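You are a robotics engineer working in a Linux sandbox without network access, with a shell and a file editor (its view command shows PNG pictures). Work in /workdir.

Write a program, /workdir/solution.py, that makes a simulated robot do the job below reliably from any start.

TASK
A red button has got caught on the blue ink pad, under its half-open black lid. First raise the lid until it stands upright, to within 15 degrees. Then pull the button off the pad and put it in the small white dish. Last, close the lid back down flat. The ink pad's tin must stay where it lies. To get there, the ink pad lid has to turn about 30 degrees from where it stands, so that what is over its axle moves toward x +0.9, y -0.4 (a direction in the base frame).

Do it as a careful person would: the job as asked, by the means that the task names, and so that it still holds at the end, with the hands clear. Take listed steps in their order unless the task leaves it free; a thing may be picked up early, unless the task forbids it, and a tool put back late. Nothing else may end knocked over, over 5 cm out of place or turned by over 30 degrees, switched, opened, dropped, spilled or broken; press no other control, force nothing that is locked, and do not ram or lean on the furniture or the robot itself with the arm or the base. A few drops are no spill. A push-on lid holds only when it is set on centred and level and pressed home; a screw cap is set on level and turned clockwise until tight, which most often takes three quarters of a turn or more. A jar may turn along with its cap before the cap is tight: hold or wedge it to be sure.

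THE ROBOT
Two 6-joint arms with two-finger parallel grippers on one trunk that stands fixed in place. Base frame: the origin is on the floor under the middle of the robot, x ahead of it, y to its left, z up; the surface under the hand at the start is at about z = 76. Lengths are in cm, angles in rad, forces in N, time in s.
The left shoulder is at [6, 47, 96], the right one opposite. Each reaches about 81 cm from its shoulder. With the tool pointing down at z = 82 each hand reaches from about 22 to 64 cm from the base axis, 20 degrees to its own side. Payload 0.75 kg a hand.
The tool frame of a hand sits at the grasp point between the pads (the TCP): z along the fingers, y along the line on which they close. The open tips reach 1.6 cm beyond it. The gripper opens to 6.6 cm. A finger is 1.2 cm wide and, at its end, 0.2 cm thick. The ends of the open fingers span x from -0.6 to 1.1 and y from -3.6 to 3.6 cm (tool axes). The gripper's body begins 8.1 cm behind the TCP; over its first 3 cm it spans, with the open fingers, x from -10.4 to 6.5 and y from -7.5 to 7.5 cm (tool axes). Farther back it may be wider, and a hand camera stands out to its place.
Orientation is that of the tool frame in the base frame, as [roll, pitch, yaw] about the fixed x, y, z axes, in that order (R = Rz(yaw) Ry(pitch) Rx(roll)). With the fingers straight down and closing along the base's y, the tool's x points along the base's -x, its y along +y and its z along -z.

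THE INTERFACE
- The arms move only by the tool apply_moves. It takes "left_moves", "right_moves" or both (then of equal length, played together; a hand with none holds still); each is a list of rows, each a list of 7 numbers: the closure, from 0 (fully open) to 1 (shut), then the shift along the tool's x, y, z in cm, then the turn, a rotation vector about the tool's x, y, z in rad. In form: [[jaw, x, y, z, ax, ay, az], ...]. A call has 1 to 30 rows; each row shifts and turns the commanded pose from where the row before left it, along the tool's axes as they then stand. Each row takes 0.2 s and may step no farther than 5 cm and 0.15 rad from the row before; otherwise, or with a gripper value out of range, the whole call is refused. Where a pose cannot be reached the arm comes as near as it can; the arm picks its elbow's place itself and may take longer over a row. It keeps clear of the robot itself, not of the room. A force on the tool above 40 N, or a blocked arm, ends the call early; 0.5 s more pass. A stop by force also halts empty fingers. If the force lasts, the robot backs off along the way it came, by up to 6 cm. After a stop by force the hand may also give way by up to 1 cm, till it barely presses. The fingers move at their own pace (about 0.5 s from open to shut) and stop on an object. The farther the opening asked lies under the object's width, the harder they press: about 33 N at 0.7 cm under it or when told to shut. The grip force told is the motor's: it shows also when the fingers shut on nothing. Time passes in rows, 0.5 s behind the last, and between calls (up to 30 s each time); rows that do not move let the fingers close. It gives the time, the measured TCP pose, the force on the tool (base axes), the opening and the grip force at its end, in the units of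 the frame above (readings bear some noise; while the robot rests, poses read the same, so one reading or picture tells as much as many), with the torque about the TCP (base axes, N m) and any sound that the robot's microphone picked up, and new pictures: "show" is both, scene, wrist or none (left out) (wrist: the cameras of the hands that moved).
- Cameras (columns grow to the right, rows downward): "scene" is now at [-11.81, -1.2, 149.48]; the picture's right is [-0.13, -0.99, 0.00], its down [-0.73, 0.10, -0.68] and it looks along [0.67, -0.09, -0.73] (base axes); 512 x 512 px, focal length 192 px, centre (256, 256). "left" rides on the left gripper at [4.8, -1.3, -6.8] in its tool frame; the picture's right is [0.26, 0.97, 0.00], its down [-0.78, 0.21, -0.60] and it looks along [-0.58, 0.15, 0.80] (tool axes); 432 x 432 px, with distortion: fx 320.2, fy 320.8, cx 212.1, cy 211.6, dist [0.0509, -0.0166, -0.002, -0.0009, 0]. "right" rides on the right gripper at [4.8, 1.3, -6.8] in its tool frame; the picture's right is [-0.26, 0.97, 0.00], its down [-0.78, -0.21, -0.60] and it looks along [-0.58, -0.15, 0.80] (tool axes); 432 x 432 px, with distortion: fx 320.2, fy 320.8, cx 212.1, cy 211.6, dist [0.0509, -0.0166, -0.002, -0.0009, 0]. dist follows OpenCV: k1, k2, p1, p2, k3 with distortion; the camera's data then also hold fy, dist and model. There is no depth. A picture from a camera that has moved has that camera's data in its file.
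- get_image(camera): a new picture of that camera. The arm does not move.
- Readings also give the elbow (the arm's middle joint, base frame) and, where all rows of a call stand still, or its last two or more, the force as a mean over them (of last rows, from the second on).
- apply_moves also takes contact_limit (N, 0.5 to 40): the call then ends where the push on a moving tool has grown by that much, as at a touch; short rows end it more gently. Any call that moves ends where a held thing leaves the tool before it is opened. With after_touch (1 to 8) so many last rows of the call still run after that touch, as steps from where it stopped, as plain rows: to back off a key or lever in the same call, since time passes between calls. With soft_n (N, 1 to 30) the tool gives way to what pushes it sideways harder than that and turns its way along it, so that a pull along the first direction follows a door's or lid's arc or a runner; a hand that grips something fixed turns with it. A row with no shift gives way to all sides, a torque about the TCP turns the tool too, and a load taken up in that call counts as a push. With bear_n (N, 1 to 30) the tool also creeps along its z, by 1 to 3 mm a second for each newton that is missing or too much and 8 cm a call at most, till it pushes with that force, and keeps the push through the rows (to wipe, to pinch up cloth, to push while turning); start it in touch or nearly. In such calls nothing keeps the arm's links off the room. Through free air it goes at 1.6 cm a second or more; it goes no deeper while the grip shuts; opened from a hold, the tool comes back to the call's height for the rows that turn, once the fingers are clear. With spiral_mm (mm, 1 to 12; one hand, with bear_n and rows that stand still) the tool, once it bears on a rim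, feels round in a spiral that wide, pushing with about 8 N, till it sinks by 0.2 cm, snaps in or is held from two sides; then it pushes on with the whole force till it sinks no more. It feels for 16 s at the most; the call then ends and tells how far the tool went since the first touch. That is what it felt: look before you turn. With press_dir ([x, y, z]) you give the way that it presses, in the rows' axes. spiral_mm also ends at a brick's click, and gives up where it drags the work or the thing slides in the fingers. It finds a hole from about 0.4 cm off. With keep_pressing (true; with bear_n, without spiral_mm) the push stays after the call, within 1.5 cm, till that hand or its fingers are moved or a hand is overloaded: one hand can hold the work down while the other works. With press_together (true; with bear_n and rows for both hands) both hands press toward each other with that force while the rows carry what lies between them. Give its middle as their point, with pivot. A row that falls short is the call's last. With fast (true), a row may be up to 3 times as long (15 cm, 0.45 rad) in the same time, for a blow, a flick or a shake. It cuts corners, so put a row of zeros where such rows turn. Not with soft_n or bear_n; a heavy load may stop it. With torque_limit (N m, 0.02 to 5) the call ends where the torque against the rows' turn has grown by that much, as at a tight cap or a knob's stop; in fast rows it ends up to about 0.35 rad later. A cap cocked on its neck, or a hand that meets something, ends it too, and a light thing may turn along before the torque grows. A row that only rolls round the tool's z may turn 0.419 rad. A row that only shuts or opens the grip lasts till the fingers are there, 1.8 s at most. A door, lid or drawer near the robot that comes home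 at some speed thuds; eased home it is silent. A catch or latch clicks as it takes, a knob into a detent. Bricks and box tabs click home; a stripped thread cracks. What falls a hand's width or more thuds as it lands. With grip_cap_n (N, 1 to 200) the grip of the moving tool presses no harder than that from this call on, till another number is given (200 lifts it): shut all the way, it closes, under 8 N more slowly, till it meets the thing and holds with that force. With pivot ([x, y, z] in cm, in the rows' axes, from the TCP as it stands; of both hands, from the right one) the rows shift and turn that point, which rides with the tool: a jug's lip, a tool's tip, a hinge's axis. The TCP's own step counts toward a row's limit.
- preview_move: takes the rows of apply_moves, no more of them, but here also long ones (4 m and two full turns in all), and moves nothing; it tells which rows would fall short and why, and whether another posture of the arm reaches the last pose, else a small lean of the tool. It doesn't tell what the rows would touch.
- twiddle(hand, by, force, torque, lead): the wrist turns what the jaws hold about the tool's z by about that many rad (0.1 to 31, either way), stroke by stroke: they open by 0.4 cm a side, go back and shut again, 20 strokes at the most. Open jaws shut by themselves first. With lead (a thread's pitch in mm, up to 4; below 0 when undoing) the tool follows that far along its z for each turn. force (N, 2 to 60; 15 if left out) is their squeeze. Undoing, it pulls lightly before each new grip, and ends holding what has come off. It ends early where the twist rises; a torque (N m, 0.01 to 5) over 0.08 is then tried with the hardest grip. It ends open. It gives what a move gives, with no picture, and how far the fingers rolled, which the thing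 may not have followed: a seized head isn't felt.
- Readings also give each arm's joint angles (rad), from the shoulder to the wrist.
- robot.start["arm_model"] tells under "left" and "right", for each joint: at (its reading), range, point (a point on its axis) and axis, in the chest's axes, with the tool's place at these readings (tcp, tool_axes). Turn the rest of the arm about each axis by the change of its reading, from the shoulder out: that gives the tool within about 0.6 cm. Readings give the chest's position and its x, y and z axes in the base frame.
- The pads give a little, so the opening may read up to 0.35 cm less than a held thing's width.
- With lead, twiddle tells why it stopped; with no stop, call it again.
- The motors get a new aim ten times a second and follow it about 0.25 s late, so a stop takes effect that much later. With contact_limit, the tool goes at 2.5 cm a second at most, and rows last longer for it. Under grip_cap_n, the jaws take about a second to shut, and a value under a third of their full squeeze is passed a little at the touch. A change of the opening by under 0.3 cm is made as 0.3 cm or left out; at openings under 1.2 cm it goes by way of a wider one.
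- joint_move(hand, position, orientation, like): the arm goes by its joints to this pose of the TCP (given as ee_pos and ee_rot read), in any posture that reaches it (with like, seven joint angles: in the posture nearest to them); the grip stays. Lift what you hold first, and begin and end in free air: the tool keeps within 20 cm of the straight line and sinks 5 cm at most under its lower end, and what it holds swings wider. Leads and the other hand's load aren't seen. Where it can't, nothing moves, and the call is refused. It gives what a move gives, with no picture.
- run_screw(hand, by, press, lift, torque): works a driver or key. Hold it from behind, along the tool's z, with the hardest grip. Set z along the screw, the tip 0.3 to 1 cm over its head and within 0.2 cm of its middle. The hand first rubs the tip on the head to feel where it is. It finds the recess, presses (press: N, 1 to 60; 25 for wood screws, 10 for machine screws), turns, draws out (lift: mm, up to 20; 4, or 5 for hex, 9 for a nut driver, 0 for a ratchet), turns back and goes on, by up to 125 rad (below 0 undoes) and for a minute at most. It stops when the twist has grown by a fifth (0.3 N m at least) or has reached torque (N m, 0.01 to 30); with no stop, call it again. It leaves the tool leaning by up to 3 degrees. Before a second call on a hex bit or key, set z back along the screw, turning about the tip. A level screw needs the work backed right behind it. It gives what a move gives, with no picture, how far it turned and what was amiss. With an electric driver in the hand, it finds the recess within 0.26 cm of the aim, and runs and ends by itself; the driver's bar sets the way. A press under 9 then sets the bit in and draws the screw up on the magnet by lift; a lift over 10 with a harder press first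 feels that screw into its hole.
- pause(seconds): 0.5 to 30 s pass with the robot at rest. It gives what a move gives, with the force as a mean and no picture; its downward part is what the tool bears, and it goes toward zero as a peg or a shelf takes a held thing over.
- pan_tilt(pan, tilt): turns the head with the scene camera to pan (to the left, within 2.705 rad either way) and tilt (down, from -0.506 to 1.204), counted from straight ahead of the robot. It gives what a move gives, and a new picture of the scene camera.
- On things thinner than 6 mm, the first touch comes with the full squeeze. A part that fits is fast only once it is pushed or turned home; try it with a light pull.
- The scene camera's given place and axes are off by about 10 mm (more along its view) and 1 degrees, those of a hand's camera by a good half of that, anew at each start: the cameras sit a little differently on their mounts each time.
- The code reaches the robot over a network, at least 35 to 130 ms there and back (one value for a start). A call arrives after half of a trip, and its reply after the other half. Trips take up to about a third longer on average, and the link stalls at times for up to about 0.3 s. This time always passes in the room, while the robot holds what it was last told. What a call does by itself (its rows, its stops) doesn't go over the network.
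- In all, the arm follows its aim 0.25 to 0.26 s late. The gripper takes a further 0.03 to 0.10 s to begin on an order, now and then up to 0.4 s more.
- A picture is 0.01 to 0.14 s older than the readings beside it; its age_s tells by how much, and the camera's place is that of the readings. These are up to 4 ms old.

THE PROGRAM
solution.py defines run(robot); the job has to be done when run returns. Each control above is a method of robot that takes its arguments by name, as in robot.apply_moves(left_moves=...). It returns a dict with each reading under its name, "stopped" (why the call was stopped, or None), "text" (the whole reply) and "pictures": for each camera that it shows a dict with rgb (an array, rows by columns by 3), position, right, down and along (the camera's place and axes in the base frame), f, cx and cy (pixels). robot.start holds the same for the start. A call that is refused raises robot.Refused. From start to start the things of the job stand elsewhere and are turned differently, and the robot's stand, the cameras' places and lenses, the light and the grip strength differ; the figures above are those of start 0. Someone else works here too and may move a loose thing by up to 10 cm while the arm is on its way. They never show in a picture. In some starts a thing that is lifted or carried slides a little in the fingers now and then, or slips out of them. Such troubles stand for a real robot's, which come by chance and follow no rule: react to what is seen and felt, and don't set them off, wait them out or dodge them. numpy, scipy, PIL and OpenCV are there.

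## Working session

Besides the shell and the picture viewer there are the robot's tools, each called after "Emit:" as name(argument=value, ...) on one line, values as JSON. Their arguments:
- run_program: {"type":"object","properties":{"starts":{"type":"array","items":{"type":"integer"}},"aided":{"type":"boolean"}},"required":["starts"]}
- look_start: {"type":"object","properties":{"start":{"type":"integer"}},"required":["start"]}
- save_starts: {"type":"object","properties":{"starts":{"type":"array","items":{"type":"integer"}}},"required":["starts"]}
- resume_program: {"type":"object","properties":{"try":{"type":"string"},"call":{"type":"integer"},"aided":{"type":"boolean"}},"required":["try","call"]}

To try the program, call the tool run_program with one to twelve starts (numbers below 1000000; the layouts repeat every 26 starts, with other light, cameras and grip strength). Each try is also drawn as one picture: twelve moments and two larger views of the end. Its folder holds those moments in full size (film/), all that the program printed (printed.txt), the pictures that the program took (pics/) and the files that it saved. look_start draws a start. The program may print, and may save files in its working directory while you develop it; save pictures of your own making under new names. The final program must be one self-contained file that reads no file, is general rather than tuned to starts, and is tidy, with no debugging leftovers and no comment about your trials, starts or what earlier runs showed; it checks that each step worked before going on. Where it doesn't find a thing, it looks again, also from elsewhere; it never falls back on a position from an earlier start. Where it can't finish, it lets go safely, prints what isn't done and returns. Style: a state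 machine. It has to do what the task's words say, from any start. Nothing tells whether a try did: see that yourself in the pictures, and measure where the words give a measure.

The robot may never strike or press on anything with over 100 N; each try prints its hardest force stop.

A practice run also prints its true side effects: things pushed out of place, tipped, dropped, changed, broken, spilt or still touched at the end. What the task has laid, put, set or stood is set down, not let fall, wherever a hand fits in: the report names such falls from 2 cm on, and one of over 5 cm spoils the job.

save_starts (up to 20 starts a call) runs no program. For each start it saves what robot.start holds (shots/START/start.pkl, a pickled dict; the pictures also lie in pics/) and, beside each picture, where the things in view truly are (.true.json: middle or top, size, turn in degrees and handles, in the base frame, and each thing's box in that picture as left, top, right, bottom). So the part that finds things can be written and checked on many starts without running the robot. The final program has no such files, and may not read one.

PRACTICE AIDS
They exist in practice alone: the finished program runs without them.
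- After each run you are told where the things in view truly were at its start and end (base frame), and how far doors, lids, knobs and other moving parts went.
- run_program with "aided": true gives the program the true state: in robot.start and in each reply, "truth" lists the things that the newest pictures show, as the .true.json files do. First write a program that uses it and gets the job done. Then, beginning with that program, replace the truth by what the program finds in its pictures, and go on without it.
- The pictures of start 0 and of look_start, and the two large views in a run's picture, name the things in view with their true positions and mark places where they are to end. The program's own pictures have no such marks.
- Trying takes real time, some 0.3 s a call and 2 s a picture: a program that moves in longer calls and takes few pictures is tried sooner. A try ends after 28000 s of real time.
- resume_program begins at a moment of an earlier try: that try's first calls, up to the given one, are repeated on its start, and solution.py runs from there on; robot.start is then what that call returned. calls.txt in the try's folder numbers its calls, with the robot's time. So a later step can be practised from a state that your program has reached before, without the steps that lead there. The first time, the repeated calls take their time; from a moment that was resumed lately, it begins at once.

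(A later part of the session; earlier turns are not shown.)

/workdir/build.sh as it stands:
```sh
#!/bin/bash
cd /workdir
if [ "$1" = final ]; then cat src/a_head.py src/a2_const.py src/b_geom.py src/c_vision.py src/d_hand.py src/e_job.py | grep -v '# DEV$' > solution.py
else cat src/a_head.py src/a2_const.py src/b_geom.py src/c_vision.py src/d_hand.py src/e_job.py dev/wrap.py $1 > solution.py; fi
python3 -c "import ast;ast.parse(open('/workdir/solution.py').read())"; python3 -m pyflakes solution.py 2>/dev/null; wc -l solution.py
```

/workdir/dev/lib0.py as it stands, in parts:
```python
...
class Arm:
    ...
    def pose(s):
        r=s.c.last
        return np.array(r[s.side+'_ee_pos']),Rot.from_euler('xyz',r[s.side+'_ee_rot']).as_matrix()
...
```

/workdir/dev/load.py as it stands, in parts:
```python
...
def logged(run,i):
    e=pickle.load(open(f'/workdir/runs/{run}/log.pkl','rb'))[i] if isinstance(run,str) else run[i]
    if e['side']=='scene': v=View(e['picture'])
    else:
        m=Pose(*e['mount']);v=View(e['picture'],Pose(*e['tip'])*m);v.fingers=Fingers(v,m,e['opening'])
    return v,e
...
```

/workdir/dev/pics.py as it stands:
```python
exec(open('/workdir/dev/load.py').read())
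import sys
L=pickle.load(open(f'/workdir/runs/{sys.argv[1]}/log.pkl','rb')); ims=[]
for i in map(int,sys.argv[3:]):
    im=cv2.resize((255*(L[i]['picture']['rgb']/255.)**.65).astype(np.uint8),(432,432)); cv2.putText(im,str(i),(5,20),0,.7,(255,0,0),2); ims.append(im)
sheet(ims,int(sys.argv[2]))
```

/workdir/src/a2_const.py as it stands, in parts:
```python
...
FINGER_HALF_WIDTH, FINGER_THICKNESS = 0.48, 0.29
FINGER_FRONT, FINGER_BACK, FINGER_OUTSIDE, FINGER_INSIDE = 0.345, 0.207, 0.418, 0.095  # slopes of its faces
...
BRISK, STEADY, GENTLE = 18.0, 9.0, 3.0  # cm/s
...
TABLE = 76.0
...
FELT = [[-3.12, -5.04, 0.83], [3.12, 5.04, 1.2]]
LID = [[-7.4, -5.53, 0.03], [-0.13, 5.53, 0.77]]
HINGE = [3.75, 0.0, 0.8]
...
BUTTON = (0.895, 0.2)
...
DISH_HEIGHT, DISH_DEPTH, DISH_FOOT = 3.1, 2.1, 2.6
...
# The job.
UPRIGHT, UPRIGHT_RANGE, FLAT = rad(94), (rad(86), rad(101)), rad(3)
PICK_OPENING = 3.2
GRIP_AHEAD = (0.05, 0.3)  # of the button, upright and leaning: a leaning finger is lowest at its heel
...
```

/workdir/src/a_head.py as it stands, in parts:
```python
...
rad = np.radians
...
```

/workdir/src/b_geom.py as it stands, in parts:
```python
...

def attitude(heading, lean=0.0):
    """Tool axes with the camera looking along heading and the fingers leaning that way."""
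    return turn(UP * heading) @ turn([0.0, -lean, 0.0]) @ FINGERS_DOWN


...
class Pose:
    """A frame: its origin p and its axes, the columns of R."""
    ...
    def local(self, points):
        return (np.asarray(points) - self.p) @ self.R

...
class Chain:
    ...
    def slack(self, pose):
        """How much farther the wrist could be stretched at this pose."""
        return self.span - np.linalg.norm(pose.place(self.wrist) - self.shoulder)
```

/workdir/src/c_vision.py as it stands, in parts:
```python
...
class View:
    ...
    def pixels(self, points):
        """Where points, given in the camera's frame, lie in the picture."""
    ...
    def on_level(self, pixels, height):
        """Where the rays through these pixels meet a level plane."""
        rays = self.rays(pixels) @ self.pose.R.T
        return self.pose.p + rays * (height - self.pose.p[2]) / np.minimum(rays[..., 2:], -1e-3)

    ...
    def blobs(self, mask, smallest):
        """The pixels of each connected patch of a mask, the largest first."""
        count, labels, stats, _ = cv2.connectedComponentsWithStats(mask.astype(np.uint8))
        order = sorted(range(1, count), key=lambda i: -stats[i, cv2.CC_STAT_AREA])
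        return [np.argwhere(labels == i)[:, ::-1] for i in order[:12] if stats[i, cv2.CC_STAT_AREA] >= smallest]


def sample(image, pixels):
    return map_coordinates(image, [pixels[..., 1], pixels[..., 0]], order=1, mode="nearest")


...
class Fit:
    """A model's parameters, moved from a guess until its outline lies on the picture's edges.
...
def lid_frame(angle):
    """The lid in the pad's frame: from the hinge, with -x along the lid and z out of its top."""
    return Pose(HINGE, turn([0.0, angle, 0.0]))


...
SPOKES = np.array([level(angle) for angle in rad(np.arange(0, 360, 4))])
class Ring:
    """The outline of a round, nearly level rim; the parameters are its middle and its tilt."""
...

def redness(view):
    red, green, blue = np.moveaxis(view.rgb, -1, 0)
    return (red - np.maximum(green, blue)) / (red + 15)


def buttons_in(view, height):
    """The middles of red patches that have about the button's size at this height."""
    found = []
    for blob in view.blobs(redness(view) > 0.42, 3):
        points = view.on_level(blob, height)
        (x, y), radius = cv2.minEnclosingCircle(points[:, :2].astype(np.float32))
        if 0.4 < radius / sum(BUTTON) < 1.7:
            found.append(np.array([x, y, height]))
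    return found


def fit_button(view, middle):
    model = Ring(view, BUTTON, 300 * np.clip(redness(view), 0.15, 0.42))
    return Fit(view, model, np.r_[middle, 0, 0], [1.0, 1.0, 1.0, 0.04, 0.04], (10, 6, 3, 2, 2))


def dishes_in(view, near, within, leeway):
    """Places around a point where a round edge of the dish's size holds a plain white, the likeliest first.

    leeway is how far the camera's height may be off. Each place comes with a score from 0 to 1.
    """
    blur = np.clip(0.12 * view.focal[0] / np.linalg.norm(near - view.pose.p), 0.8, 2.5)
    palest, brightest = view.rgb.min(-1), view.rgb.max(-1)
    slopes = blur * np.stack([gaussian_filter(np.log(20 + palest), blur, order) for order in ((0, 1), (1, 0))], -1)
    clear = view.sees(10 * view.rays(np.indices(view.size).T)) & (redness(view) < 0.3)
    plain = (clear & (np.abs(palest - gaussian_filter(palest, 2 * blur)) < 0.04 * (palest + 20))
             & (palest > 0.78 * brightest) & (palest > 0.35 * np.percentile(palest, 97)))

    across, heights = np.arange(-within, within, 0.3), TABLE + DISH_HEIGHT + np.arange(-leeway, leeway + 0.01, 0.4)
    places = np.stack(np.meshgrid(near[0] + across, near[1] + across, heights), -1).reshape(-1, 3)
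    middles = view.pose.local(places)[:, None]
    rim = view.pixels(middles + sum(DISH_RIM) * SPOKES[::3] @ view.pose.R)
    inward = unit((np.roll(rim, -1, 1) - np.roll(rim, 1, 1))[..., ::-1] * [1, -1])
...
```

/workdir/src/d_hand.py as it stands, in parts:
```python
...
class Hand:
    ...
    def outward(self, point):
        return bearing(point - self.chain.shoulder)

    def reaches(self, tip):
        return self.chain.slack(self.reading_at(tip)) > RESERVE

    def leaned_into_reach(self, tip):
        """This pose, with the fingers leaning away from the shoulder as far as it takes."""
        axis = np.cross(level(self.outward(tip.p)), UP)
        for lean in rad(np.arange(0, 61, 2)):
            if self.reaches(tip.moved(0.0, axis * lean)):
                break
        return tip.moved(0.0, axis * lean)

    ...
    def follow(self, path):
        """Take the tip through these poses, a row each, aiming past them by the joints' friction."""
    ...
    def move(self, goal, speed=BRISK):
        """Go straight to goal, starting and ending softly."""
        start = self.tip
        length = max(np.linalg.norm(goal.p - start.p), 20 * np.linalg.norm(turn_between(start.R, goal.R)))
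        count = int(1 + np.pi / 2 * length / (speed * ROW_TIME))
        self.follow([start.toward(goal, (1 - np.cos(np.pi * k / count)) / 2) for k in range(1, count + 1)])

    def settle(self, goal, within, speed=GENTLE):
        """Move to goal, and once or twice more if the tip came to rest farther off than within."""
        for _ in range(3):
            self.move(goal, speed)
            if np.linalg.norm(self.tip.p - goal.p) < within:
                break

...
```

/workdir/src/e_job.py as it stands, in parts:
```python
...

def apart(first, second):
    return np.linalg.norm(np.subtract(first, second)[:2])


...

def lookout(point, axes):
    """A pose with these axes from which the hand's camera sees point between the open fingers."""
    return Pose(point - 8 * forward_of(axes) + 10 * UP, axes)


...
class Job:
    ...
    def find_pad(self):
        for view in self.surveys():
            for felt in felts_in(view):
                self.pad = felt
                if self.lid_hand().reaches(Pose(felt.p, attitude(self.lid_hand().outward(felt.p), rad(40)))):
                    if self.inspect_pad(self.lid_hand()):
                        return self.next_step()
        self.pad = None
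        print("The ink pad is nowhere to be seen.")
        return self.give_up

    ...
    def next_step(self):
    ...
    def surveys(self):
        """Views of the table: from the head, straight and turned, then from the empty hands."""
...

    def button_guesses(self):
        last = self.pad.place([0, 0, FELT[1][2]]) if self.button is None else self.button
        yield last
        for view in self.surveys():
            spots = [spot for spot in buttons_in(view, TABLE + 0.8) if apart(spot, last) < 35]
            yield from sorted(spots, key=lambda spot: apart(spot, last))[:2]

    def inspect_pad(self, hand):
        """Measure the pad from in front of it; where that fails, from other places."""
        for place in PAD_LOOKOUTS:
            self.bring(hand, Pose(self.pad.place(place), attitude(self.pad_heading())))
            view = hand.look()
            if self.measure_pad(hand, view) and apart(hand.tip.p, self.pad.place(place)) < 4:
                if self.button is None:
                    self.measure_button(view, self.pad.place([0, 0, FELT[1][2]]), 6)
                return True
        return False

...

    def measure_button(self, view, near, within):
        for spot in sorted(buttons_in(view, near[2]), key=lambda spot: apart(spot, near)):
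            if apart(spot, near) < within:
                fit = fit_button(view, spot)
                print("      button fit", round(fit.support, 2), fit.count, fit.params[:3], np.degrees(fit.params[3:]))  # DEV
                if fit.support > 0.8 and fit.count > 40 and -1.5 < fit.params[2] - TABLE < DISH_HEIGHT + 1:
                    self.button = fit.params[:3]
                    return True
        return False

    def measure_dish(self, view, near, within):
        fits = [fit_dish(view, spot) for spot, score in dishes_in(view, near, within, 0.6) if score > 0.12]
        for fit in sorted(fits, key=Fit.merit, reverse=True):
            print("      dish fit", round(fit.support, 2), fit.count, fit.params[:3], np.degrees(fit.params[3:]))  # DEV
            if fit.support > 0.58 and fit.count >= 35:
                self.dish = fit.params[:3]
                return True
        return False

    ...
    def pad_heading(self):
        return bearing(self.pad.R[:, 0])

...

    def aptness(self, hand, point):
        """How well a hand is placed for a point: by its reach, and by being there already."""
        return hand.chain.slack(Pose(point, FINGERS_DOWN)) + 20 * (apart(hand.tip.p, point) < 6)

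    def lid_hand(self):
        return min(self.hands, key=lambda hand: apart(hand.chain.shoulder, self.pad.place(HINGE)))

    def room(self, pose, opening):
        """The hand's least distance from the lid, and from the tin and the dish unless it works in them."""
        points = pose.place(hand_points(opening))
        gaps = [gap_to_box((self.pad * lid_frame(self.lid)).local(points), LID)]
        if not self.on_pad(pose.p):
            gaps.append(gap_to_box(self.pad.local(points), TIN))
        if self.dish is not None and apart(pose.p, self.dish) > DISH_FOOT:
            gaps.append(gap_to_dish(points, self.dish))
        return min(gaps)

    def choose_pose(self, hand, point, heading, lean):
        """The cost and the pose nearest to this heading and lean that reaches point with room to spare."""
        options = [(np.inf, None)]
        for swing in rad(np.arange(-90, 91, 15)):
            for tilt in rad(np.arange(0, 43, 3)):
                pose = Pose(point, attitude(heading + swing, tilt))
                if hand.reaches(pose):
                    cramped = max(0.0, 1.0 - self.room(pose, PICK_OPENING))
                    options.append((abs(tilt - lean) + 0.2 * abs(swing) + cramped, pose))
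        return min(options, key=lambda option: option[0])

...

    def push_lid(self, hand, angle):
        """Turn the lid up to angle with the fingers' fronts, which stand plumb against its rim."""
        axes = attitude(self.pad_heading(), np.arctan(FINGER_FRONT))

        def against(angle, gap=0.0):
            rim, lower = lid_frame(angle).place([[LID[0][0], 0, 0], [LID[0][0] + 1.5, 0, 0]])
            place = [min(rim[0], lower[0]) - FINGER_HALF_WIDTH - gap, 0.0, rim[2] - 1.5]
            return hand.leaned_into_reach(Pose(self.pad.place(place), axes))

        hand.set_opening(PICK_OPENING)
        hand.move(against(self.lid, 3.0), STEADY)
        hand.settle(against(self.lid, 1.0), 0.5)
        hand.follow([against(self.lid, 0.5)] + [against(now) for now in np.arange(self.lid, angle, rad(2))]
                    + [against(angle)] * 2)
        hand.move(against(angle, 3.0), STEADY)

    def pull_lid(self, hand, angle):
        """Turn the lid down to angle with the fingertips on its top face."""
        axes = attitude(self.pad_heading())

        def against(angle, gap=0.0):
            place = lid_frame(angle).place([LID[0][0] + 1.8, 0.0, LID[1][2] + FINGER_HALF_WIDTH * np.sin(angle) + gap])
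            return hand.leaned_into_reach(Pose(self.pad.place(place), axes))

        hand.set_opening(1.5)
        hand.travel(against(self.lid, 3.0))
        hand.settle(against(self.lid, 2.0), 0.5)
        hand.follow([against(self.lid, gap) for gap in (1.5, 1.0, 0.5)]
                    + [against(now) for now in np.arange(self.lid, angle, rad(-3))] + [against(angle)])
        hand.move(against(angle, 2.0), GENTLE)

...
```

View /workdir/my/m.png

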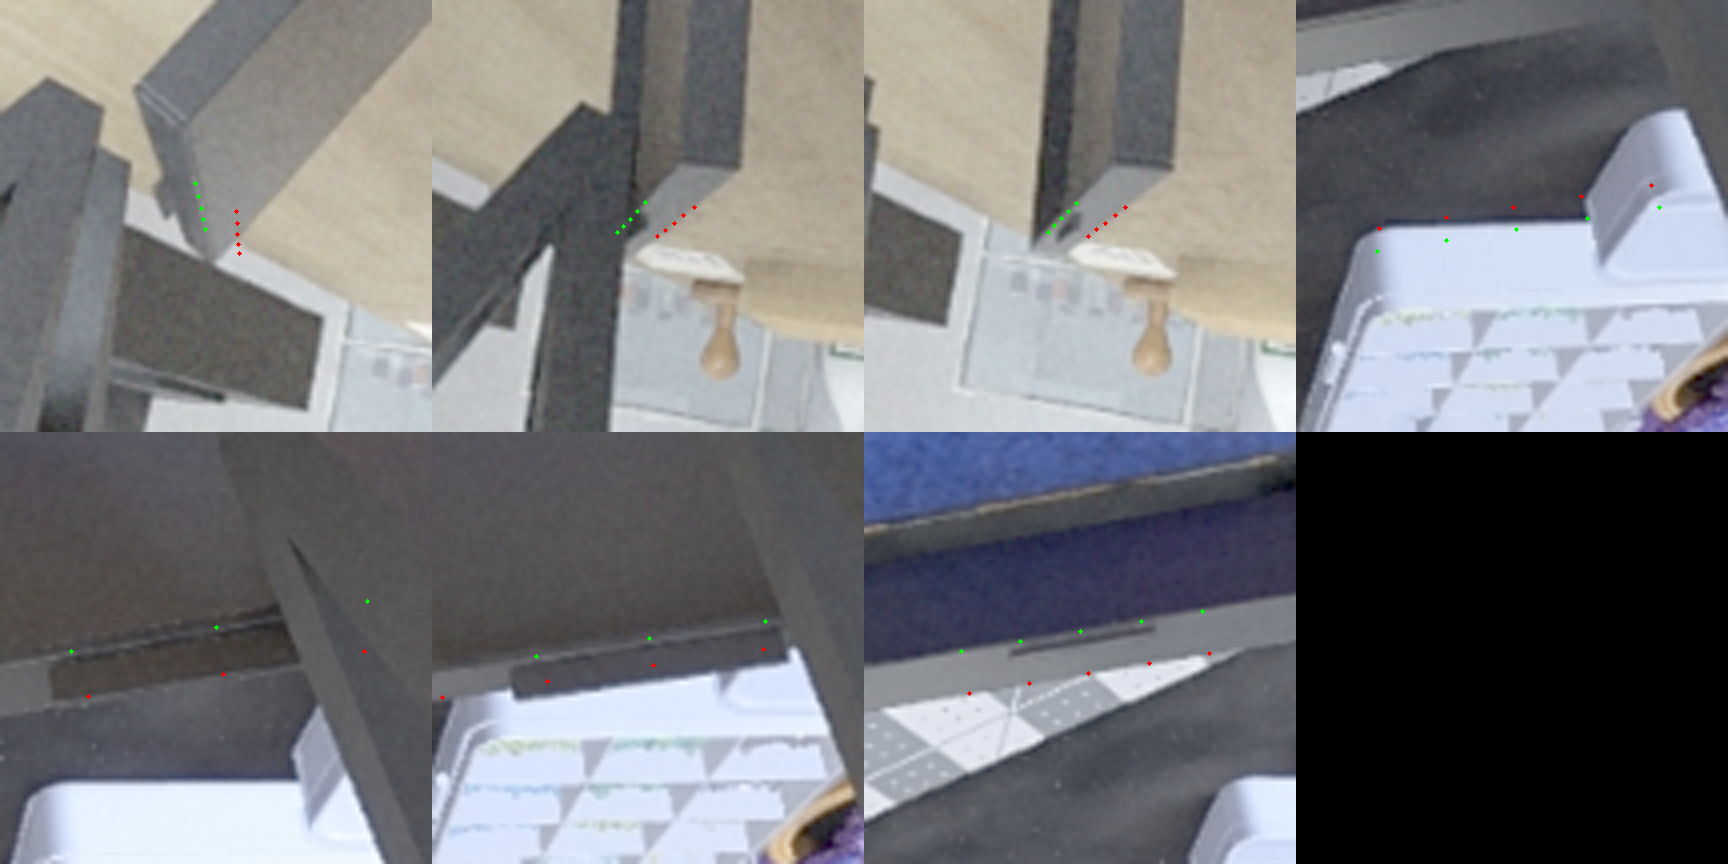

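```bash
cd /workdir && f() { sed -e 's/ lag \[[^]]*\] ways \[[^]]*\]//' | cut -c1-130; }; sed -n '/gripped/,/== find_button/p' runs/012_start13/printed.txt | f; echo; sed -n '/== carry/,/== find_button/p' runs/012_start2/printed.txt | f; echo; grep "pic\|fit\|==" runs/012_start7/printed.txt | f | sed -n '7,60p'
```

```text
      gripped 2.09 [42.71 -2.62 77.53] [-5  8  4]
   ## truth ink pad lid [44.6, -7.2, 80.5] None None 93.0
   ## truth button [42.0, -2.7, 79.6] -139.0 1 None
        l  9 at [42.52 -2.37 79.69] err [-0.19  0.26 -1.01] [ 0.6  0.3 -0. ] open 2.09 F [ 13 -18  -6]
== carry
      route 0 [2.4 2.5 2.8 2.9 3.3 2.7 1.6 1.8 2.  2.2 2.4 2.6]
   ## truth button [47.9, 14.4, 82.0] -163.0 1 None
        l 16 at [48.17 14.37 82.08] err [-0.13 -0.16  0.28] [-0.6 -0.2  0.2] open 2.09 F [ 18 -14  -4]
    pic 12 call 49 left t None
      dish fit 0.93 54 [49.49 11.65 79.13] [-0.18  1.58]
== set_down
   !! call 50 stopped in row 4 (left hand): the held thing left the tool; the commanded pose is now the measured one
   ## truth button [49.9, 12.5, 77.2] 0.0 180 None
set_down: the left hand was stopped: stopped in row 4 (left hand): the held thing left the tool; the commanded pose is now the mea
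== recover
        l  2 at [50.1  11.59 82.17] err [0.31 0.02 0.34] [ 0.  -0.8 -0.1] open 0.0 F [-3  3 -9]
        l  5 at [50.15 11.73 87.49] err [ 0.03  0.15 -0.01] [-0.  -0.5 -0.1] open 3.2 F [-2  2 -9]
== find_button

== carry
      route 0 [3.1 3.5 3.6 3.9 4.7 4.  2.7 2.  2.2 2.3 2.5 2.6]
   ## truth button [48.6, 15.7, 82.2] 78.0 2 None
        l 19 at [48.7  14.82 82.07] err [-0.01 -0.12  0.27] [-0.5 -0.3 -0. ] open 2.05 F [ 17 -13  -6]
    pic 10 call 39 left t None
   ## truth button [48.6, 15.8, 82.2] 78.0 2 None
      dish fit 0.87 53 [48.97 10.76 78.87] [1.28 0.33]
== carry
      route 0 [3.1 3.1 3.1 3.  3.  3.  3.  2.9 2.9 2.9 2.9 2.8]
   ## truth button [46.7, 14.0, 81.8] 77.0 1 None
        l  3 at [46.84 13.05 81.66] err [-0.14  0.05 -0.14] [ 0.4  0.3 -0. ] open 2.05 F [-13  12   1]
    pic 11 call 41 left t None
      dish fit 0.92 48 [49.09 10.49 78.91] [0.92 0.2 ]
== set_down
   ## truth button [49.1, 11.4, 81.1] 76.0 1 None
        l  4 at [49.14 10.43 80.96] err [ 0.05 -0.06  0.25] [-0.3 -0.1 -0.2] open 2.05 F [-15  15   1]
   ## truth button [49.0, 11.6, 77.5] 76.0 1 None
        l 10 at [49.01 10.5  77.36] err [-0.08  0.01 -0.1 ] [-0.1 -0.1  0. ] open 2.05 F [ 2 -2  5]
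   ## truth button [49.0, 11.6, 77.4] 77.0 1 None
        sink 0.15 behind 0.00 at [48.98 10.5  77.21] to 77.01 F [ 2 -1  6]
   ## truth button [48.9, 11.6, 77.2] 77.0 1 None
        sink 0.18 behind 0.00 at [48.96 10.52 77.03] to 77.01 F [-3  3  6]
   ## truth button [49.0, 11.6, 77.2] 77.0 1 None
        sink 0.00 behind 0.15 at [49.02 10.46 77.03] to 77.01 F [0 0 7]
   ## truth button [49.0, 11.5, 77.2] 77.0 1 None
        sink -0.02 behind 0.32 at [49.07 10.45 77.05] to 77.01 F [-2  2 10]
   ## truth button [49.0, 11.5, 77.2] 76.0 0 None
   ## truth white bead dish [49.5, 11.4, 77.8] -90.0 0 None
   ## truth button [49.1, 11.6, 77.2] 76.0 0 None
   ## truth white bead dish [49.7, 11.5, 77.8] -90.0 0 None
        l 11 at [49.1  10.3  81.03] err [ 0.17 -0.06 -0.03] [-0.2 -0.1  0.1] open 3.17 F [ 3 -3 -9]
== find_button

      pad fit 0.98 337 [-0.4  -0.08  0.03] [ 1.59 -2.18  0.63 59.56]
      button fit 1.0 90 [ 38.95 -18.38  76.85] [-0.69  0.31]
== raise_lid
    pic 4 call 18 right t None
      pad fit 0.87 299 [-0.02 -0.05 -0.05] [ 0.07 -0.2   0.08 94.53]
== raise_lid
== find_dish
    pic 5 call 20 scene t 39.6
== grasp
    pic 6 call 22 right t None
      pad fit 0.9 214 [ 0.06 -0.07 -0.06] [-0.05  0.1   0.15 94.38]
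      button fit 1.0 90 [ 38.97 -18.23  76.78] [-0.72  0.18]
    pic 7 call 27 right t None
      button fit 1.0 90 [ 38.59 -17.79  77.22] [-0.9   0.04]
    pic 8 call 29 right t None
      button fit 1.0 90 [ 38.64 -17.87  77.21] [-1.67 -0.29]
    pic 9 call 35 right t None
      button fit 1.0 90 [ 38.58 -17.83  77.35] [-1.28 -0.24]
== carry
    pic 10 call 40 right t None
      dish fit 0.77 54 [50.08  0.8  78.87] [-0.29  0.15]
== set_down
== find_button
    pic 11 call 54 right t None
    pic 12 call 56 scene t 97.4
    pic 13 call 57 scene t 98.8
    pic 14 call 58 scene t 100.3
    pic 15 call 60 left t None
    pic 16 call 62 left t None
      button fit 0.64 58 [49.2  19.63 76.6 ] [-0.08  0.74]
      button fit 0.38 34 [51.03 32.36 76.12] [0.49 0.98]
    pic 17 call 64 left t None
      button fit 0.47 42 [49.91 31.94 76.21] [0.2  0.58]
      button fit 0.59 29 [48.56 26.44 76.91] [-0.13 -0.18]
    pic 18 call 67 left t None
    pic 19 call 69 left t None
      button fit 1.0 90 [49.68  1.12 76.75] [-0.1  -0.39]
      dish fit 1.0 90 [49.44  1.18 79.06] [ 1.7  -1.73]
== close_lid
    pic 20 call 72 right t None
      pad fit 0.89 298 [-0.05  0.39 -0.01] [ 0.04 -0.23 -0.2  94.97]
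== close_lid
    pic 21 call 82 right t None
      pad fit 0.98 145 [ 0.14  0.02 -0.01] [ 0.03  0.31 -0.17  0.12]
== withdraw
```

```bash
cd /workdir && python3 dev/pics.py 012_start7 4 10 11 12 15 16 18 19 9
```

```text
(no output)
```

View /workdir/my/m.png

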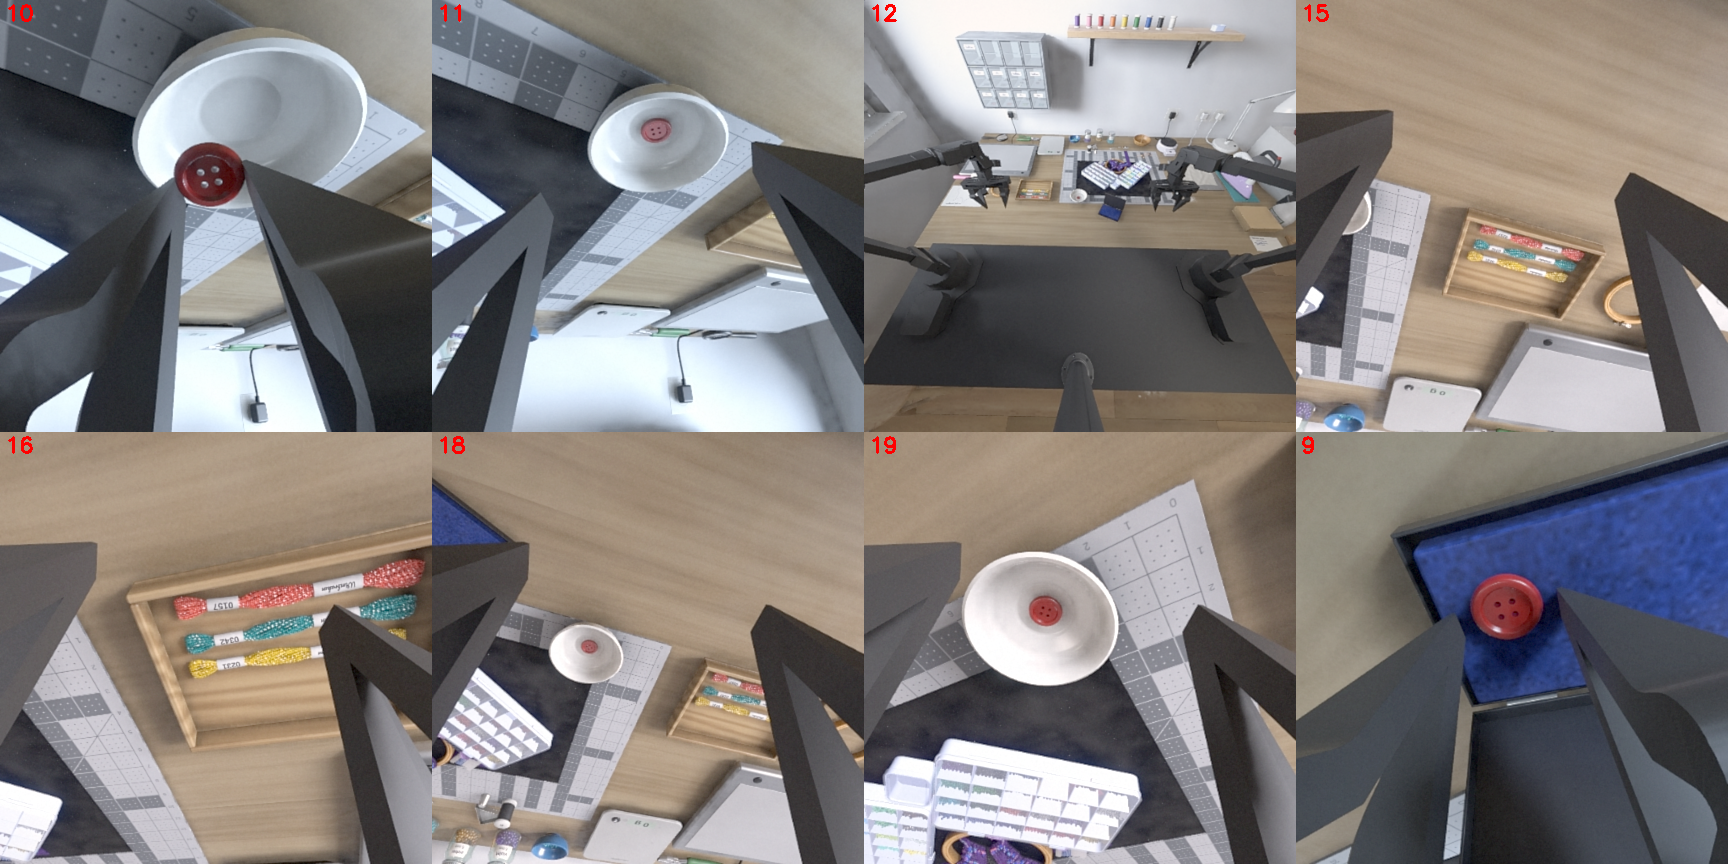

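```bash
cd /workdir && cat > dev/t10.py <<'E'
exec(open('/workdir/dev/load.py').read())
import os
def red2(view):
    red, green, blue = np.moveaxis(view.rgb, -1, 0)
    return (red - np.maximum(green, blue) - 0.8*np.maximum(green-blue,0)) / (red + 15)
rows=[]
for d in sorted(glob.glob('/workdir/runs/0[01]*/log.pkl')):
    run=d.split('/')[-2]
    if run<'008' or run[:3]=='010': continue
    L=pickle.load(open(d,'rb'))
    for i,e in enumerate(L):
        t=[t for t in e['truth'] or [] if t['name']=='button']
        if not t or e['side']=='scene' or e['opening']<2.4: continue
        v,_=logged(L,i); b=np.array(t[0]['box'] if 'box' in t[0] else list(t[0].values())[-1],float)
        if b.shape!=(4,): print(t); raise SystemExit
        c=(b[:2]+b[2:])/2; r=(b[2:]-b[:2])/2
        ang=np.arange(0,6.28,.3); ring=np.stack([np.cos(ang),np.sin(ang)],-1)
        ins=np.concatenate([c+ring*r*k for k in(.3,.5,.7)]); out=c+ring*r*1.5
        rows.append((np.median(sample(red2(v),ins)),np.median(sample(redness(v),ins)),np.percentile(sample(red2(v),out),80),run,i,r.round(),t[0]['centre']))
rows.sort(key=lambda r:r[0])
for r in rows[:14]: print('%.2f %.2f out %.2f'%r[:3],*r[3:])
print(len(rows),'max out',sorted([round(float(r[2]),2) for r in rows])[-10:])
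E
python3 dev/t10.py
```

```text
[{'name': 'button', 'centre': [38.3, -10.4, 77.4], 'size': [2.2, 2.1, 0.4], 'yaw': 10.0, 'tilt': 0, 'foot_top_z': [77.2, 77.6]}]
```

```bash
cd /workdir && cat > dev/t10.py <<'E'
exec(open('/workdir/dev/load.py').read())
import sys
old=(buttons_in,fit_button,redness)
def red2(view):
    red, green, blue = np.moveaxis(view.rgb, -1, 0)
    return (red - np.maximum(green, blue) - 0.8*np.maximum(green-blue,0)) / (red + 15)
def buttons2(view,height):
    found = []
    for least in (0.38,0.25,0.14):
      for blob in view.blobs(red2(view) > least, 3):
        points = view.on_level(blob, height)
        (x, y), radius = cv2.minEnclosingCircle(points[:, :2].astype(np.float32))
        if 0.4 < radius / sum(BUTTON) < 1.7 and all(np.hypot(x-f[0],y-f[1])>0.5 for f in found):
            found.append(np.array([x, y, height]))
    return found
def fit2(view,middle):
    image=red2(view)
    red=np.clip(np.median(sample(image,view.pixels(view.pose.local(middle+0.7*SPOKES)))),0.15,0.5)
    model = Ring(view, BUTTON, 150 * np.clip(image/red, LO, HI))
    return Fit(view, model, np.r_[middle, 0, 0], [1.0, 1.0, 1.0, 0.04, 0.04], (10, 6, 3, 2, 2)),red
LO,HI=map(float,sys.argv[1:3])
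D=[];n=0
for d in sorted(glob.glob('/workdir/runs/0[01]*/log.pkl')):
    run=d.split('/')[-2]
    if run<'008' or run[:3]=='010': continue
    L=pickle.load(open(d,'rb'));T=None
    for i,e in enumerate(L):
        t=[t for t in e['truth'] or [] if t['name']=='button']
        if t: T=np.array(t[0]['centre'])
        if e['side']=='scene' or e['opening']<2.4 or T is None: continue
        v,_=logged(L,i); n+=1
        A=[f for f in (fit_button(v,s) for s in buttons_in(v,T[2])) if f.support>.8 and f.count>40]
        B=[fit2(v,s) for s in buttons2(v,T[2])]
        for f,r in B:
            if np.linalg.norm(f.params[:2]-T[:2])>4.5 and f.support>.65 and f.count>40: print('FALSE',run,i,f.params[:3],round(f.support,2),f.count,round(r,2))
        B=[(f,r) for f,r in B if f.support>.8 and f.count>40 and np.linalg.norm(f.params[:2]-T[:2])<4.5]
        if bool(A)!=bool(B) or (B and B[0][1]<.35): print(run,i,'old',[f.params[:3] for f in A],'new',[(f.params[:3],round(f.support,2),round(float(r),2)) for f,r in B],T)
        if A and B: D.append((np.linalg.norm(v.pose.p-T),A[0].params[2]-T[2],B[0][0].params[2]-T[2],B[0][0].support,T[2]))
D=np.array(D);print(n,len(D))
for lo,hi in((0,11.5),(11.5,15),(15,40)):
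  for z in(76.2,77.2,77.4):
    k=(D[:,0]>lo)&(D[:,0]<hi)&(abs(D[:,4]-z)<.05)
    if k.any(): print(lo,hi,z,k.sum(),'old %.2f±%.2f new %.2f±%.2f'%(D[k,1].mean(),D[k,1].std(),D[k,2].mean(),D[k,2].std()),D[k,3].min())
E
python3 dev/t10.py 0.2 0.8
```

```text
FALSE 008_start0 0 [49.27 36.04 77.24] 0.79 71 0.42
008_start0 0 old [array([49.27, 36.08, 77.28])] new [] [ 38.3 -10.4  77.4]
FALSE 008_start0 3 [ 73.57 -24.35  77.01] 0.67 60 0.15
FALSE 008_start0 3 [ 69.69 -20.08  76.69] 0.69 62 0.15
FALSE 008_start0 3 [ 78.34 -21.71  77.54] 0.66 59 0.15
FALSE 008_start0 3 [ 73.55 -12.43  77.41] 0.78 70 0.15
FALSE 008_start0 4 [ 81.8  -22.41  77.56] 0.74 57 0.15
FALSE 008_start0 6 [ 74.07 -21.82  76.78] 0.72 65 0.15
FALSE 008_start0 13 [ 76.92 -16.15  75.95] 0.69 62 0.15
FALSE 008_start0 14 [ 77.73 -15.28  75.93] 0.73 66 0.15
FALSE 008_start0 14 [ 88.48 -21.26  76.24] 1.0 90 0.15
FALSE 008_start0 17 [ 77.43 -15.56  76.16] 0.68 61 0.15
FALSE 008_start0 17 [ 88.08 -21.49  76.41] 1.0 43 0.15
FALSE 008_start0 18 [ 77.54 -15.66  75.96] 0.78 70 0.15
FALSE 008_start0 18 [ 81.25 -11.63  76.32] 0.92 83 0.15
FALSE 008_start0 18 [ 88.15 -21.37  76.24] 0.9 81 0.15
FALSE 008_start0 21 [ 88.52 -21.2   76.25] 0.81 73 0.15
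FALSE 008_start0 21 [ 85.18 -12.69  76.03] 0.71 64 0.15
FALSE 008_start0 22 [ 77.52 -15.62  76.06] 0.77 69 0.15
FALSE 008_start0 22 [ 88.3  -21.29  76.18] 0.99 89 0.15
FALSE 008_start0 26 [ 81.27 -11.55  76.45] 0.67 60 0.15
FALSE 008_start0 26 [ 77.48 -15.3   76.01] 0.73 66 0.15
FALSE 008_start0 26 [ 88.24 -21.29  76.23] 0.96 86 0.15
FALSE 008_start0 27 [ 77.22 -15.72  76.06] 0.78 70 0.15
FALSE 008_start0 31 [ 81.37 -11.57  76.17] 0.76 68 0.15
FALSE 008_start0 31 [ 77.6  -15.41  76.06] 0.71 64 0.15
FALSE 008_start0 31 [ 88.03 -21.31  76.28] 0.89 80 0.15
FALSE 008_start0 32 [ 77.08 -15.51  75.99] 0.7 63 0.15
FALSE 008_start0 32 [ 81.13 -11.49  76.41] 0.66 59 0.15
FALSE 008_start0 32 [ 85.45 -12.8   75.94] 0.78 70 0.15
FALSE 008_start0 32 [ 87.77 -21.39  76.25] 0.83 75 0.15
FALSE 008_start0 37 [ 77.21 -15.47  75.98] 0.7 63 0.15
FALSE 008_start0 37 [ 88.23 -21.15  76.24] 0.99 89 0.15
FALSE 008_start0 38 [ 77.53 -15.49  75.99] 0.8 72 0.15
FALSE 008_start0 38 [ 88.25 -21.34  76.22] 0.9 81 0.15
FALSE 008_start0 42 [ 86.35 -12.65  75.93] 0.69 62 0.15
FALSE 008_start0 42 [ 88.45 -21.41  76.25] 0.86 77 0.15
FALSE 008_start0 43 [ 81.25 -11.71  76.31] 0.93 84 0.15
FALSE 008_start0 43 [ 88.21 -21.3   76.25] 0.87 78 0.15
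FALSE 008_start0 47 [ 77.59 -15.66  76.06] 0.7 63 0.15
FALSE 008_start0 47 [ 88.35 -21.33  76.19] 0.99 89 0.15
FALSE 009_start0 0 [49.49 36.05 77.1 ] 0.74 67 0.4
009_start0 0 old [array([49.49, 36.08, 77.13])] new [] [ 38.3 -10.4  77.4]
FALSE 009_start0 3 [ 72.81 -23.95  77.19] 0.67 60 0.15
FALSE 009_start0 3 [ 73.12 -24.09  77.06] 0.66 59 0.15
FALSE 009_start0 3 [ 69.29 -20.04  76.83] 0.67 60 0.15
FALSE 009_start0 4 [ 71.74 -20.38  76.86] 0.67 60 0.15
FALSE 009_start0 16 [ 71.85 -20.15  76.82] 0.77 69 0.15
FALSE 009_start0 16 [ 82.4  -22.52  77.18] 0.86 77 0.15
FALSE 009_start0 16 [ 92.77 -25.83  77.1 ] 0.66 59 0.15
FALSE 009_start0 17 [ 83.53 -20.39  77.32] 0.8 72 0.15
FALSE 009_start0 17 [ 83.06 -22.19  77.06] 0.91 82 0.15
FALSE 009_start0 18 [ 82.26 -13.32  76.91] 0.92 49 0.15
FALSE 009_start0 19 [ 74.49 -22.82  77.12] 0.93 41 0.15
FALSE 009_start0 21 [ 71.75 -20.04  76.78] 0.78 70 0.15
FALSE 009_start0 21 [ 81.9  -22.52  77.29] 0.9 81 0.15
FALSE 009_start0 21 [ 92.48 -25.58  77.24] 0.7 63 0.15
FALSE 009_start0 22 [ 72.57 -20.96  76.75] 0.69 62 0.15
FALSE 009_start0 23 [ 70.31 -19.96  77.77] 0.66 59 0.15
FALSE 009_start1 0 [47.9  35.06 77.26] 0.68 61 0.4
FALSE 009_start1 14 [49.62 33.03 76.02] 0.85 41 0.39
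FALSE 009_start1 18 [49.51 33.41 75.98] 0.95 41 0.37
FALSE 009_start1 36 [ 78.3  -26.42  76.  ] 0.66 59 0.15
FALSE 009_start1 40 [ 84.97 -20.4   76.08] 0.68 61 0.15
FALSE 009_start1 40 [ 73.11 -21.97  76.17] 0.66 59 0.15
FALSE 011_start1 0 [48.08 35.12 77.13] 0.74 67 0.4
011_start1 0 old [array([48.13, 35.16, 77.09])] new [] [ 39.3 -13.4  77.4]
FALSE 011_start2 0 [51.85 41.77 77.49] 0.82 74 0.42
FALSE 011_start2 0 [50.16 28.56 77.28] 0.67 60 0.36
011_start2 0 old [array([51.88, 41.8 , 77.47])] new [] [40.8 -3.8 77.4]
FALSE 011_start2 4 [ 71.6  -11.87  77.  ] 0.69 62 0.15
FALSE 011_start3 0 [47.72 35.87 77.19] 0.76 68 0.36
011_start3 0 old [array([47.62, 35.86, 77.34])] new [] [ 38.7 -11.1  77.4]
FALSE 011_start3 13 [ 72.46 -19.53  76.72] 0.67 60 0.15
FALSE 011_start3 13 [ 70.3  -18.68  77.65] 0.68 61 0.15
FALSE 011_start5 0 [48.99 37.75 77.27] 0.72 65 0.4
011_start5 0 old [array([49.16, 37.81, 77.12])] new [] [ 40.3 -12.7  77.4]
FALSE 011_start5 16 [ 77.65 -21.49  76.86] 0.67 60 0.15
FALSE 012_start13 0 [48.05 43.93 77.29] 0.76 68 0.42
FALSE 012_start13 15 [ 79.12 -15.71  76.78] 0.68 61 0.15
FALSE 012_start17 3 [ 74.08 -10.77  76.92] 0.68 61 0.15
FALSE 012_start17 4 [ 76.56 -12.13  76.96] 0.7 63 0.15
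FALSE 012_start17 12 [ 77.33 -12.38  76.82] 0.66 59 0.15
FALSE 012_start2 0 [51.98 41.85 77.33] 0.81 73 0.43
FALSE 012_start2 0 [51.74 41.76 77.58] 0.79 71 0.38
012_start2 0 old [array([52.17, 42.01, 77.14])] new [] [40.8 -3.8 77.4]
FALSE 012_start2 4 [ 71.74 -11.89  76.93] 0.69 62 0.15
FALSE 012_start2 13 [ 78.05 -16.57  76.87] 0.66 59 0.15
FALSE 012_start2 14 [ 73.45 -12.21  76.63] 0.67 60 0.15
012_start21 0 old [array([48.24, 34.1 , 76.24])] new [] [ 37.2 -17.5  77.4]
FALSE 012_start4 0 [50.73 48.69 77.37] 0.79 71 0.41
012_start4 0 old [array([50.91, 48.88, 77.18])] new [] [41.6  2.1 77.4]
FALSE 012_start4 12 [71.33 -8.81 77.02] 0.69 62 0.15
FALSE 012_start7 0 [50.1  31.53 77.52] 0.82 74 0.47
012_start7 0 old [array([49.97, 31.51, 77.69])] new [] [ 38.5 -17.2  77.4]
012_start7 11 old [] new [(array([50.65,  1.12, 76.28]), 1.0, 0.29)] [49.5  1.4 77.2]
FALSE 012_start7 15 [51.51 31.79 77.62] 0.77 69 0.47
FALSE 012_start7 15 [50.6  18.97 77.01] 0.83 75 0.4
FALSE 012_start7 18 [51.36 19.16 77.  ] 0.84 76 0.39
FALSE 012_start7 18 [113.05 -11.61  77.05] 0.7 63 0.15
FALSE 013_start4 0 [50.69 48.62 77.44] 0.8 72 0.41
013_start4 0 old [array([50.77, 48.69, 77.37])] new [] [41.6  2.1 77.4]
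230 175
0 11.5 76.2 38 old -0.13±0.16 new -0.21±0.15 0.9333333333333333
0 11.5 77.2 2 old -0.29±0.02 new -0.31±0.02 1.0
0 11.5 77.4 32 old -0.05±0.12 new -0.02±0.12 0.9444444444444444
11.5 15 76.2 3 old 0.26±0.03 new 0.14±0.03 1.0
11.5 15 77.2 1 old -0.26±0.00 new -0.28±0.00 1.0
11.5 15 77.4 10 old -0.14±0.23 new -0.09±0.23 1.0
15 40 76.2 29 old 0.24±0.23 new -0.07±0.27 1.0
15 40 77.2 12 old -0.60±0.31 new -0.49±0.31 1.0
15 40 77.4 47 old -0.47±0.46 new -0.36±0.46 1.0
```

```bash
cd /workdir && python3 - <<'E'
def between(a,b,new):
    global s
    i=s.index(a); j=s.index(b,i); s=s[:i]+new+s[j:]
s=open('src/c_vision.py').read()
between('def redness','def dishes_in','''def redness(view):
    """Above zero for red and pink, and about zero for white and for wood."""
    red, green, blue = np.moveaxis(view.rgb, -1, 0)
    return (red - np.maximum(green, blue) - 0.8 * np.maximum(green - blue, 0)) / (red + 15)


def buttons_in(view, height):
    """The middles of patches, red or paled by a reflection, that have about the button's size at this height."""
    found = []
    for least in (0.38, 0.16):
        for blob in view.blobs(redness(view) > least, 3):
            points = view.on_level(blob, height)
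            (x, y), radius = cv2.minEnclosingCircle(points[:, :2].astype(np.float32))
            if 0.4 < radius / sum(BUTTON) < 1.7 and all(apart([x, y, height], spot) > 0.5 for spot in found):
                found.append(np.array([x, y, height]))
    return found


def fit_button(view, middle):
    image = redness(view)
    red = np.clip(np.median(sample(image, view.pixels(view.pose.local(middle + 0.7 * SPOKES)))), 0.2, 0.5)
    model = Ring(view, BUTTON, 150 * np.clip(image / red, 0.2, 0.8))
    return Fit(view, model, np.r_[middle, 0, 0], [1.0, 1.0, 1.0, 0.04, 0.04], (10, 6, 3, 2, 2))


''')
s=s.replace("(redness(view) < 0.3)","(redness(view) < 0.22)")
open('src/c_vision.py','w').write(s)

s=open('src/e_job.py').read()
i=s.index('def apart'); j=s.index('def lookout'); moved=s[i:j]; s=s[:i]+s[j:]
between('    def measure_button','    def measure_dish','''    def measure_button(self, view, near, within):
        for spot in sorted(buttons_in(view, near[2]), key=lambda spot: apart(spot, near)):
            if apart(spot, near) < within and np.linalg.norm(spot - view.pose.p) < 30:
                fit = fit_button(view, spot)
                print("      button fit", round(fit.support, 2), fit.count, fit.params[:3], np.degrees(fit.params[3:]))  # DEV
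                if fit.support > 0.86 and fit.count > 45 and -1.5 < fit.params[2] - TABLE < DISH_HEIGHT + 1:
                    self.button = fit.params[:3]
                    return True
        return False

''')
between('    def lid_hand','    def room','''    def lid_hand(self):
        pose = Pose(self.pad.place(HINGE), attitude(self.pad_heading(), PUSH_LEAN))
        return max(self.hands, key=lambda hand: hand.chain.slack(pose))

''')
between('    def push_lid','    def pull_lid','''    def push_lid(self, hand, angle):
        """Turn the lid up to angle with the open fingers' fronts against its rim, either side of its tab.

        The fronts slope back a little and slide upward on the rim, so that it can't jam and shove the tin.
        """
        axes, slope = attitude(self.pad_heading(), PUSH_LEAN), np.tan(PUSH_LEAN - np.arctan(FINGER_FRONT))

        def against(angle, gap=0.0):
            rim, overlap = lid_frame(angle).place([LID[0][0], 0, 0]), np.interp(angle, rad([60, 90]), [2.0, 1.5])
            place = rim + [overlap * slope - FINGER_HALF_WIDTH - gap, 0.0, -overlap]
            return hand.leaned_into_reach(Pose(self.pad.place(place), axes))

        hand.move(against(self.lid, 3.0), STEADY)
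        hand.settle(against(self.lid, 1.0), 0.5)
        hand.follow([against(self.lid, 0.5)] + [against(now) for now in np.arange(self.lid, angle, rad(2))]
                    + [against(angle)] * 2)
        hand.move(against(angle, 3.0), STEADY)

''')
between('    def button_guesses','    def inspect_pad','''    def button_guesses(self):
        last = self.pad.place([0, 0, FELT[1][2]]) if self.button is None else self.button
        yield last
        for view in self.surveys():
            spots = [spot for spot in buttons_in(view, TABLE + 0.8) if apart(spot, last) < 30 and self.in_reach(spot)]
            yield from sorted(spots, key=lambda spot: apart(spot, last))[:2]

''')
s=s.replace('''                self.pad = felt
                if self.lid_hand().reaches(Pose(felt.p, attitude(self.lid_hand().outward(felt.p), rad(40)))):
                    if self.inspect_pad(self.lid_hand()):
                        return self.next_step()
''','''                self.pad = felt
                if self.in_reach(felt.p) and self.inspect_pad(self.lid_hand()):
                    return self.next_step()
''')
s=s.replace('''    def aptness(''','''    def in_reach(self, point):
        return any(hand.reaches(Pose(point, attitude(hand.outward(point), MOST_LEAN))) for hand in self.hands)

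    def aptness(''').replace("rad(np.arange(0, 43, 3))","np.linspace(0, MOST_LEAN, 15)")
open('src/e_job.py','w').write(s)
s=open('src/b_geom.py').read()
s=s.replace("def attitude(",moved+"def attitude(")
open('src/b_geom.py','w').write(s)
s=open('src/a2_const.py').read()
s=s.replace("rad(94), (rad(86), rad(101)), rad(3)\n","rad(93), (rad(86), rad(100)), rad(3)\nPUSH_LEAN, MOST_LEAN = rad(26), rad(42)\n").replace("PICK_OPENING = 3.2","PICK_OPENING = 3.0")
open('src/a2_const.py','w').write(s)
E
./build.sh
cat > dev/sum.py <<'E'
import sys,re,glob,numpy as np
for d in sorted(glob.glob(f'/workdir/runs/{sys.argv[1]}_*'),key=lambda d:int(d.split('start')[-1])):
    t=open(d+'/printed.txt').read()
    st=re.findall(r'^== (\w+)',t,re.M); story=' '.join(st).replace('calibrate find_pad raise_lid raise_lid find_dish','..').replace('close_lid close_lid withdraw','..')
    pads=[np.array(eval(x)) for x in re.findall(r'truth ink pad (\[.*?\])',t)]; lids=[float(x) for x in re.findall(r'truth ink pad lid \[.*?\] None None (\S+)',t)]
    dishes=[np.array(eval(x)) for x in re.findall(r'truth white bead dish (\[.*?\])',t)]
    b=re.findall(r'truth button (\[.*?\])',t)
    pre=t.split('== grasp')[0]; p1=[np.array(eval(x)) for x in re.findall(r'truth ink pad (\[.*?\])',pre)]; l1=re.findall(r'truth ink pad lid \[.*?\] None None (\S+)',pre)
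    s=f"{d.split('start')[-1]}: {story}"
    if pads: s+=f" | y{pads[0][1]:.0f} tin {np.linalg.norm(p1[-1]-pads[0]):.1f}/{np.linalg.norm(pads[-1]-pads[0]):.1f} lid {l1[-1]}/{max(lids)}/{lids[-1]} dish {np.linalg.norm(dishes[-1]-dishes[0]):.1f} btn {(np.array(eval(b[-1]))-dishes[-1]).round(1)}"
    s+=' pics %d'%len(re.findall(r'^    pic',t,re.M))
    print(s)
    for m in re.finditer(r'LOW (\w)\w* lean (\S+) touch \[(.*?)\] tip \[(.*?)\] button in tip frame (\[.*?\])',t): print('     ',m[1],m[2],'dz %.2f'%(float(m[4].split()[2])-float(m[3].split()[2])),m[5],re.search(r'gripped (\S+)',t[m.end():])[1] if 'gripped' in t[m.end():] else '')
    for l in t.splitlines():
        if re.search(r'^\w+: |nowhere|Not done|Error|too low',l): print('     !',l[:130])
E
```

```text
1241 solution.py
```

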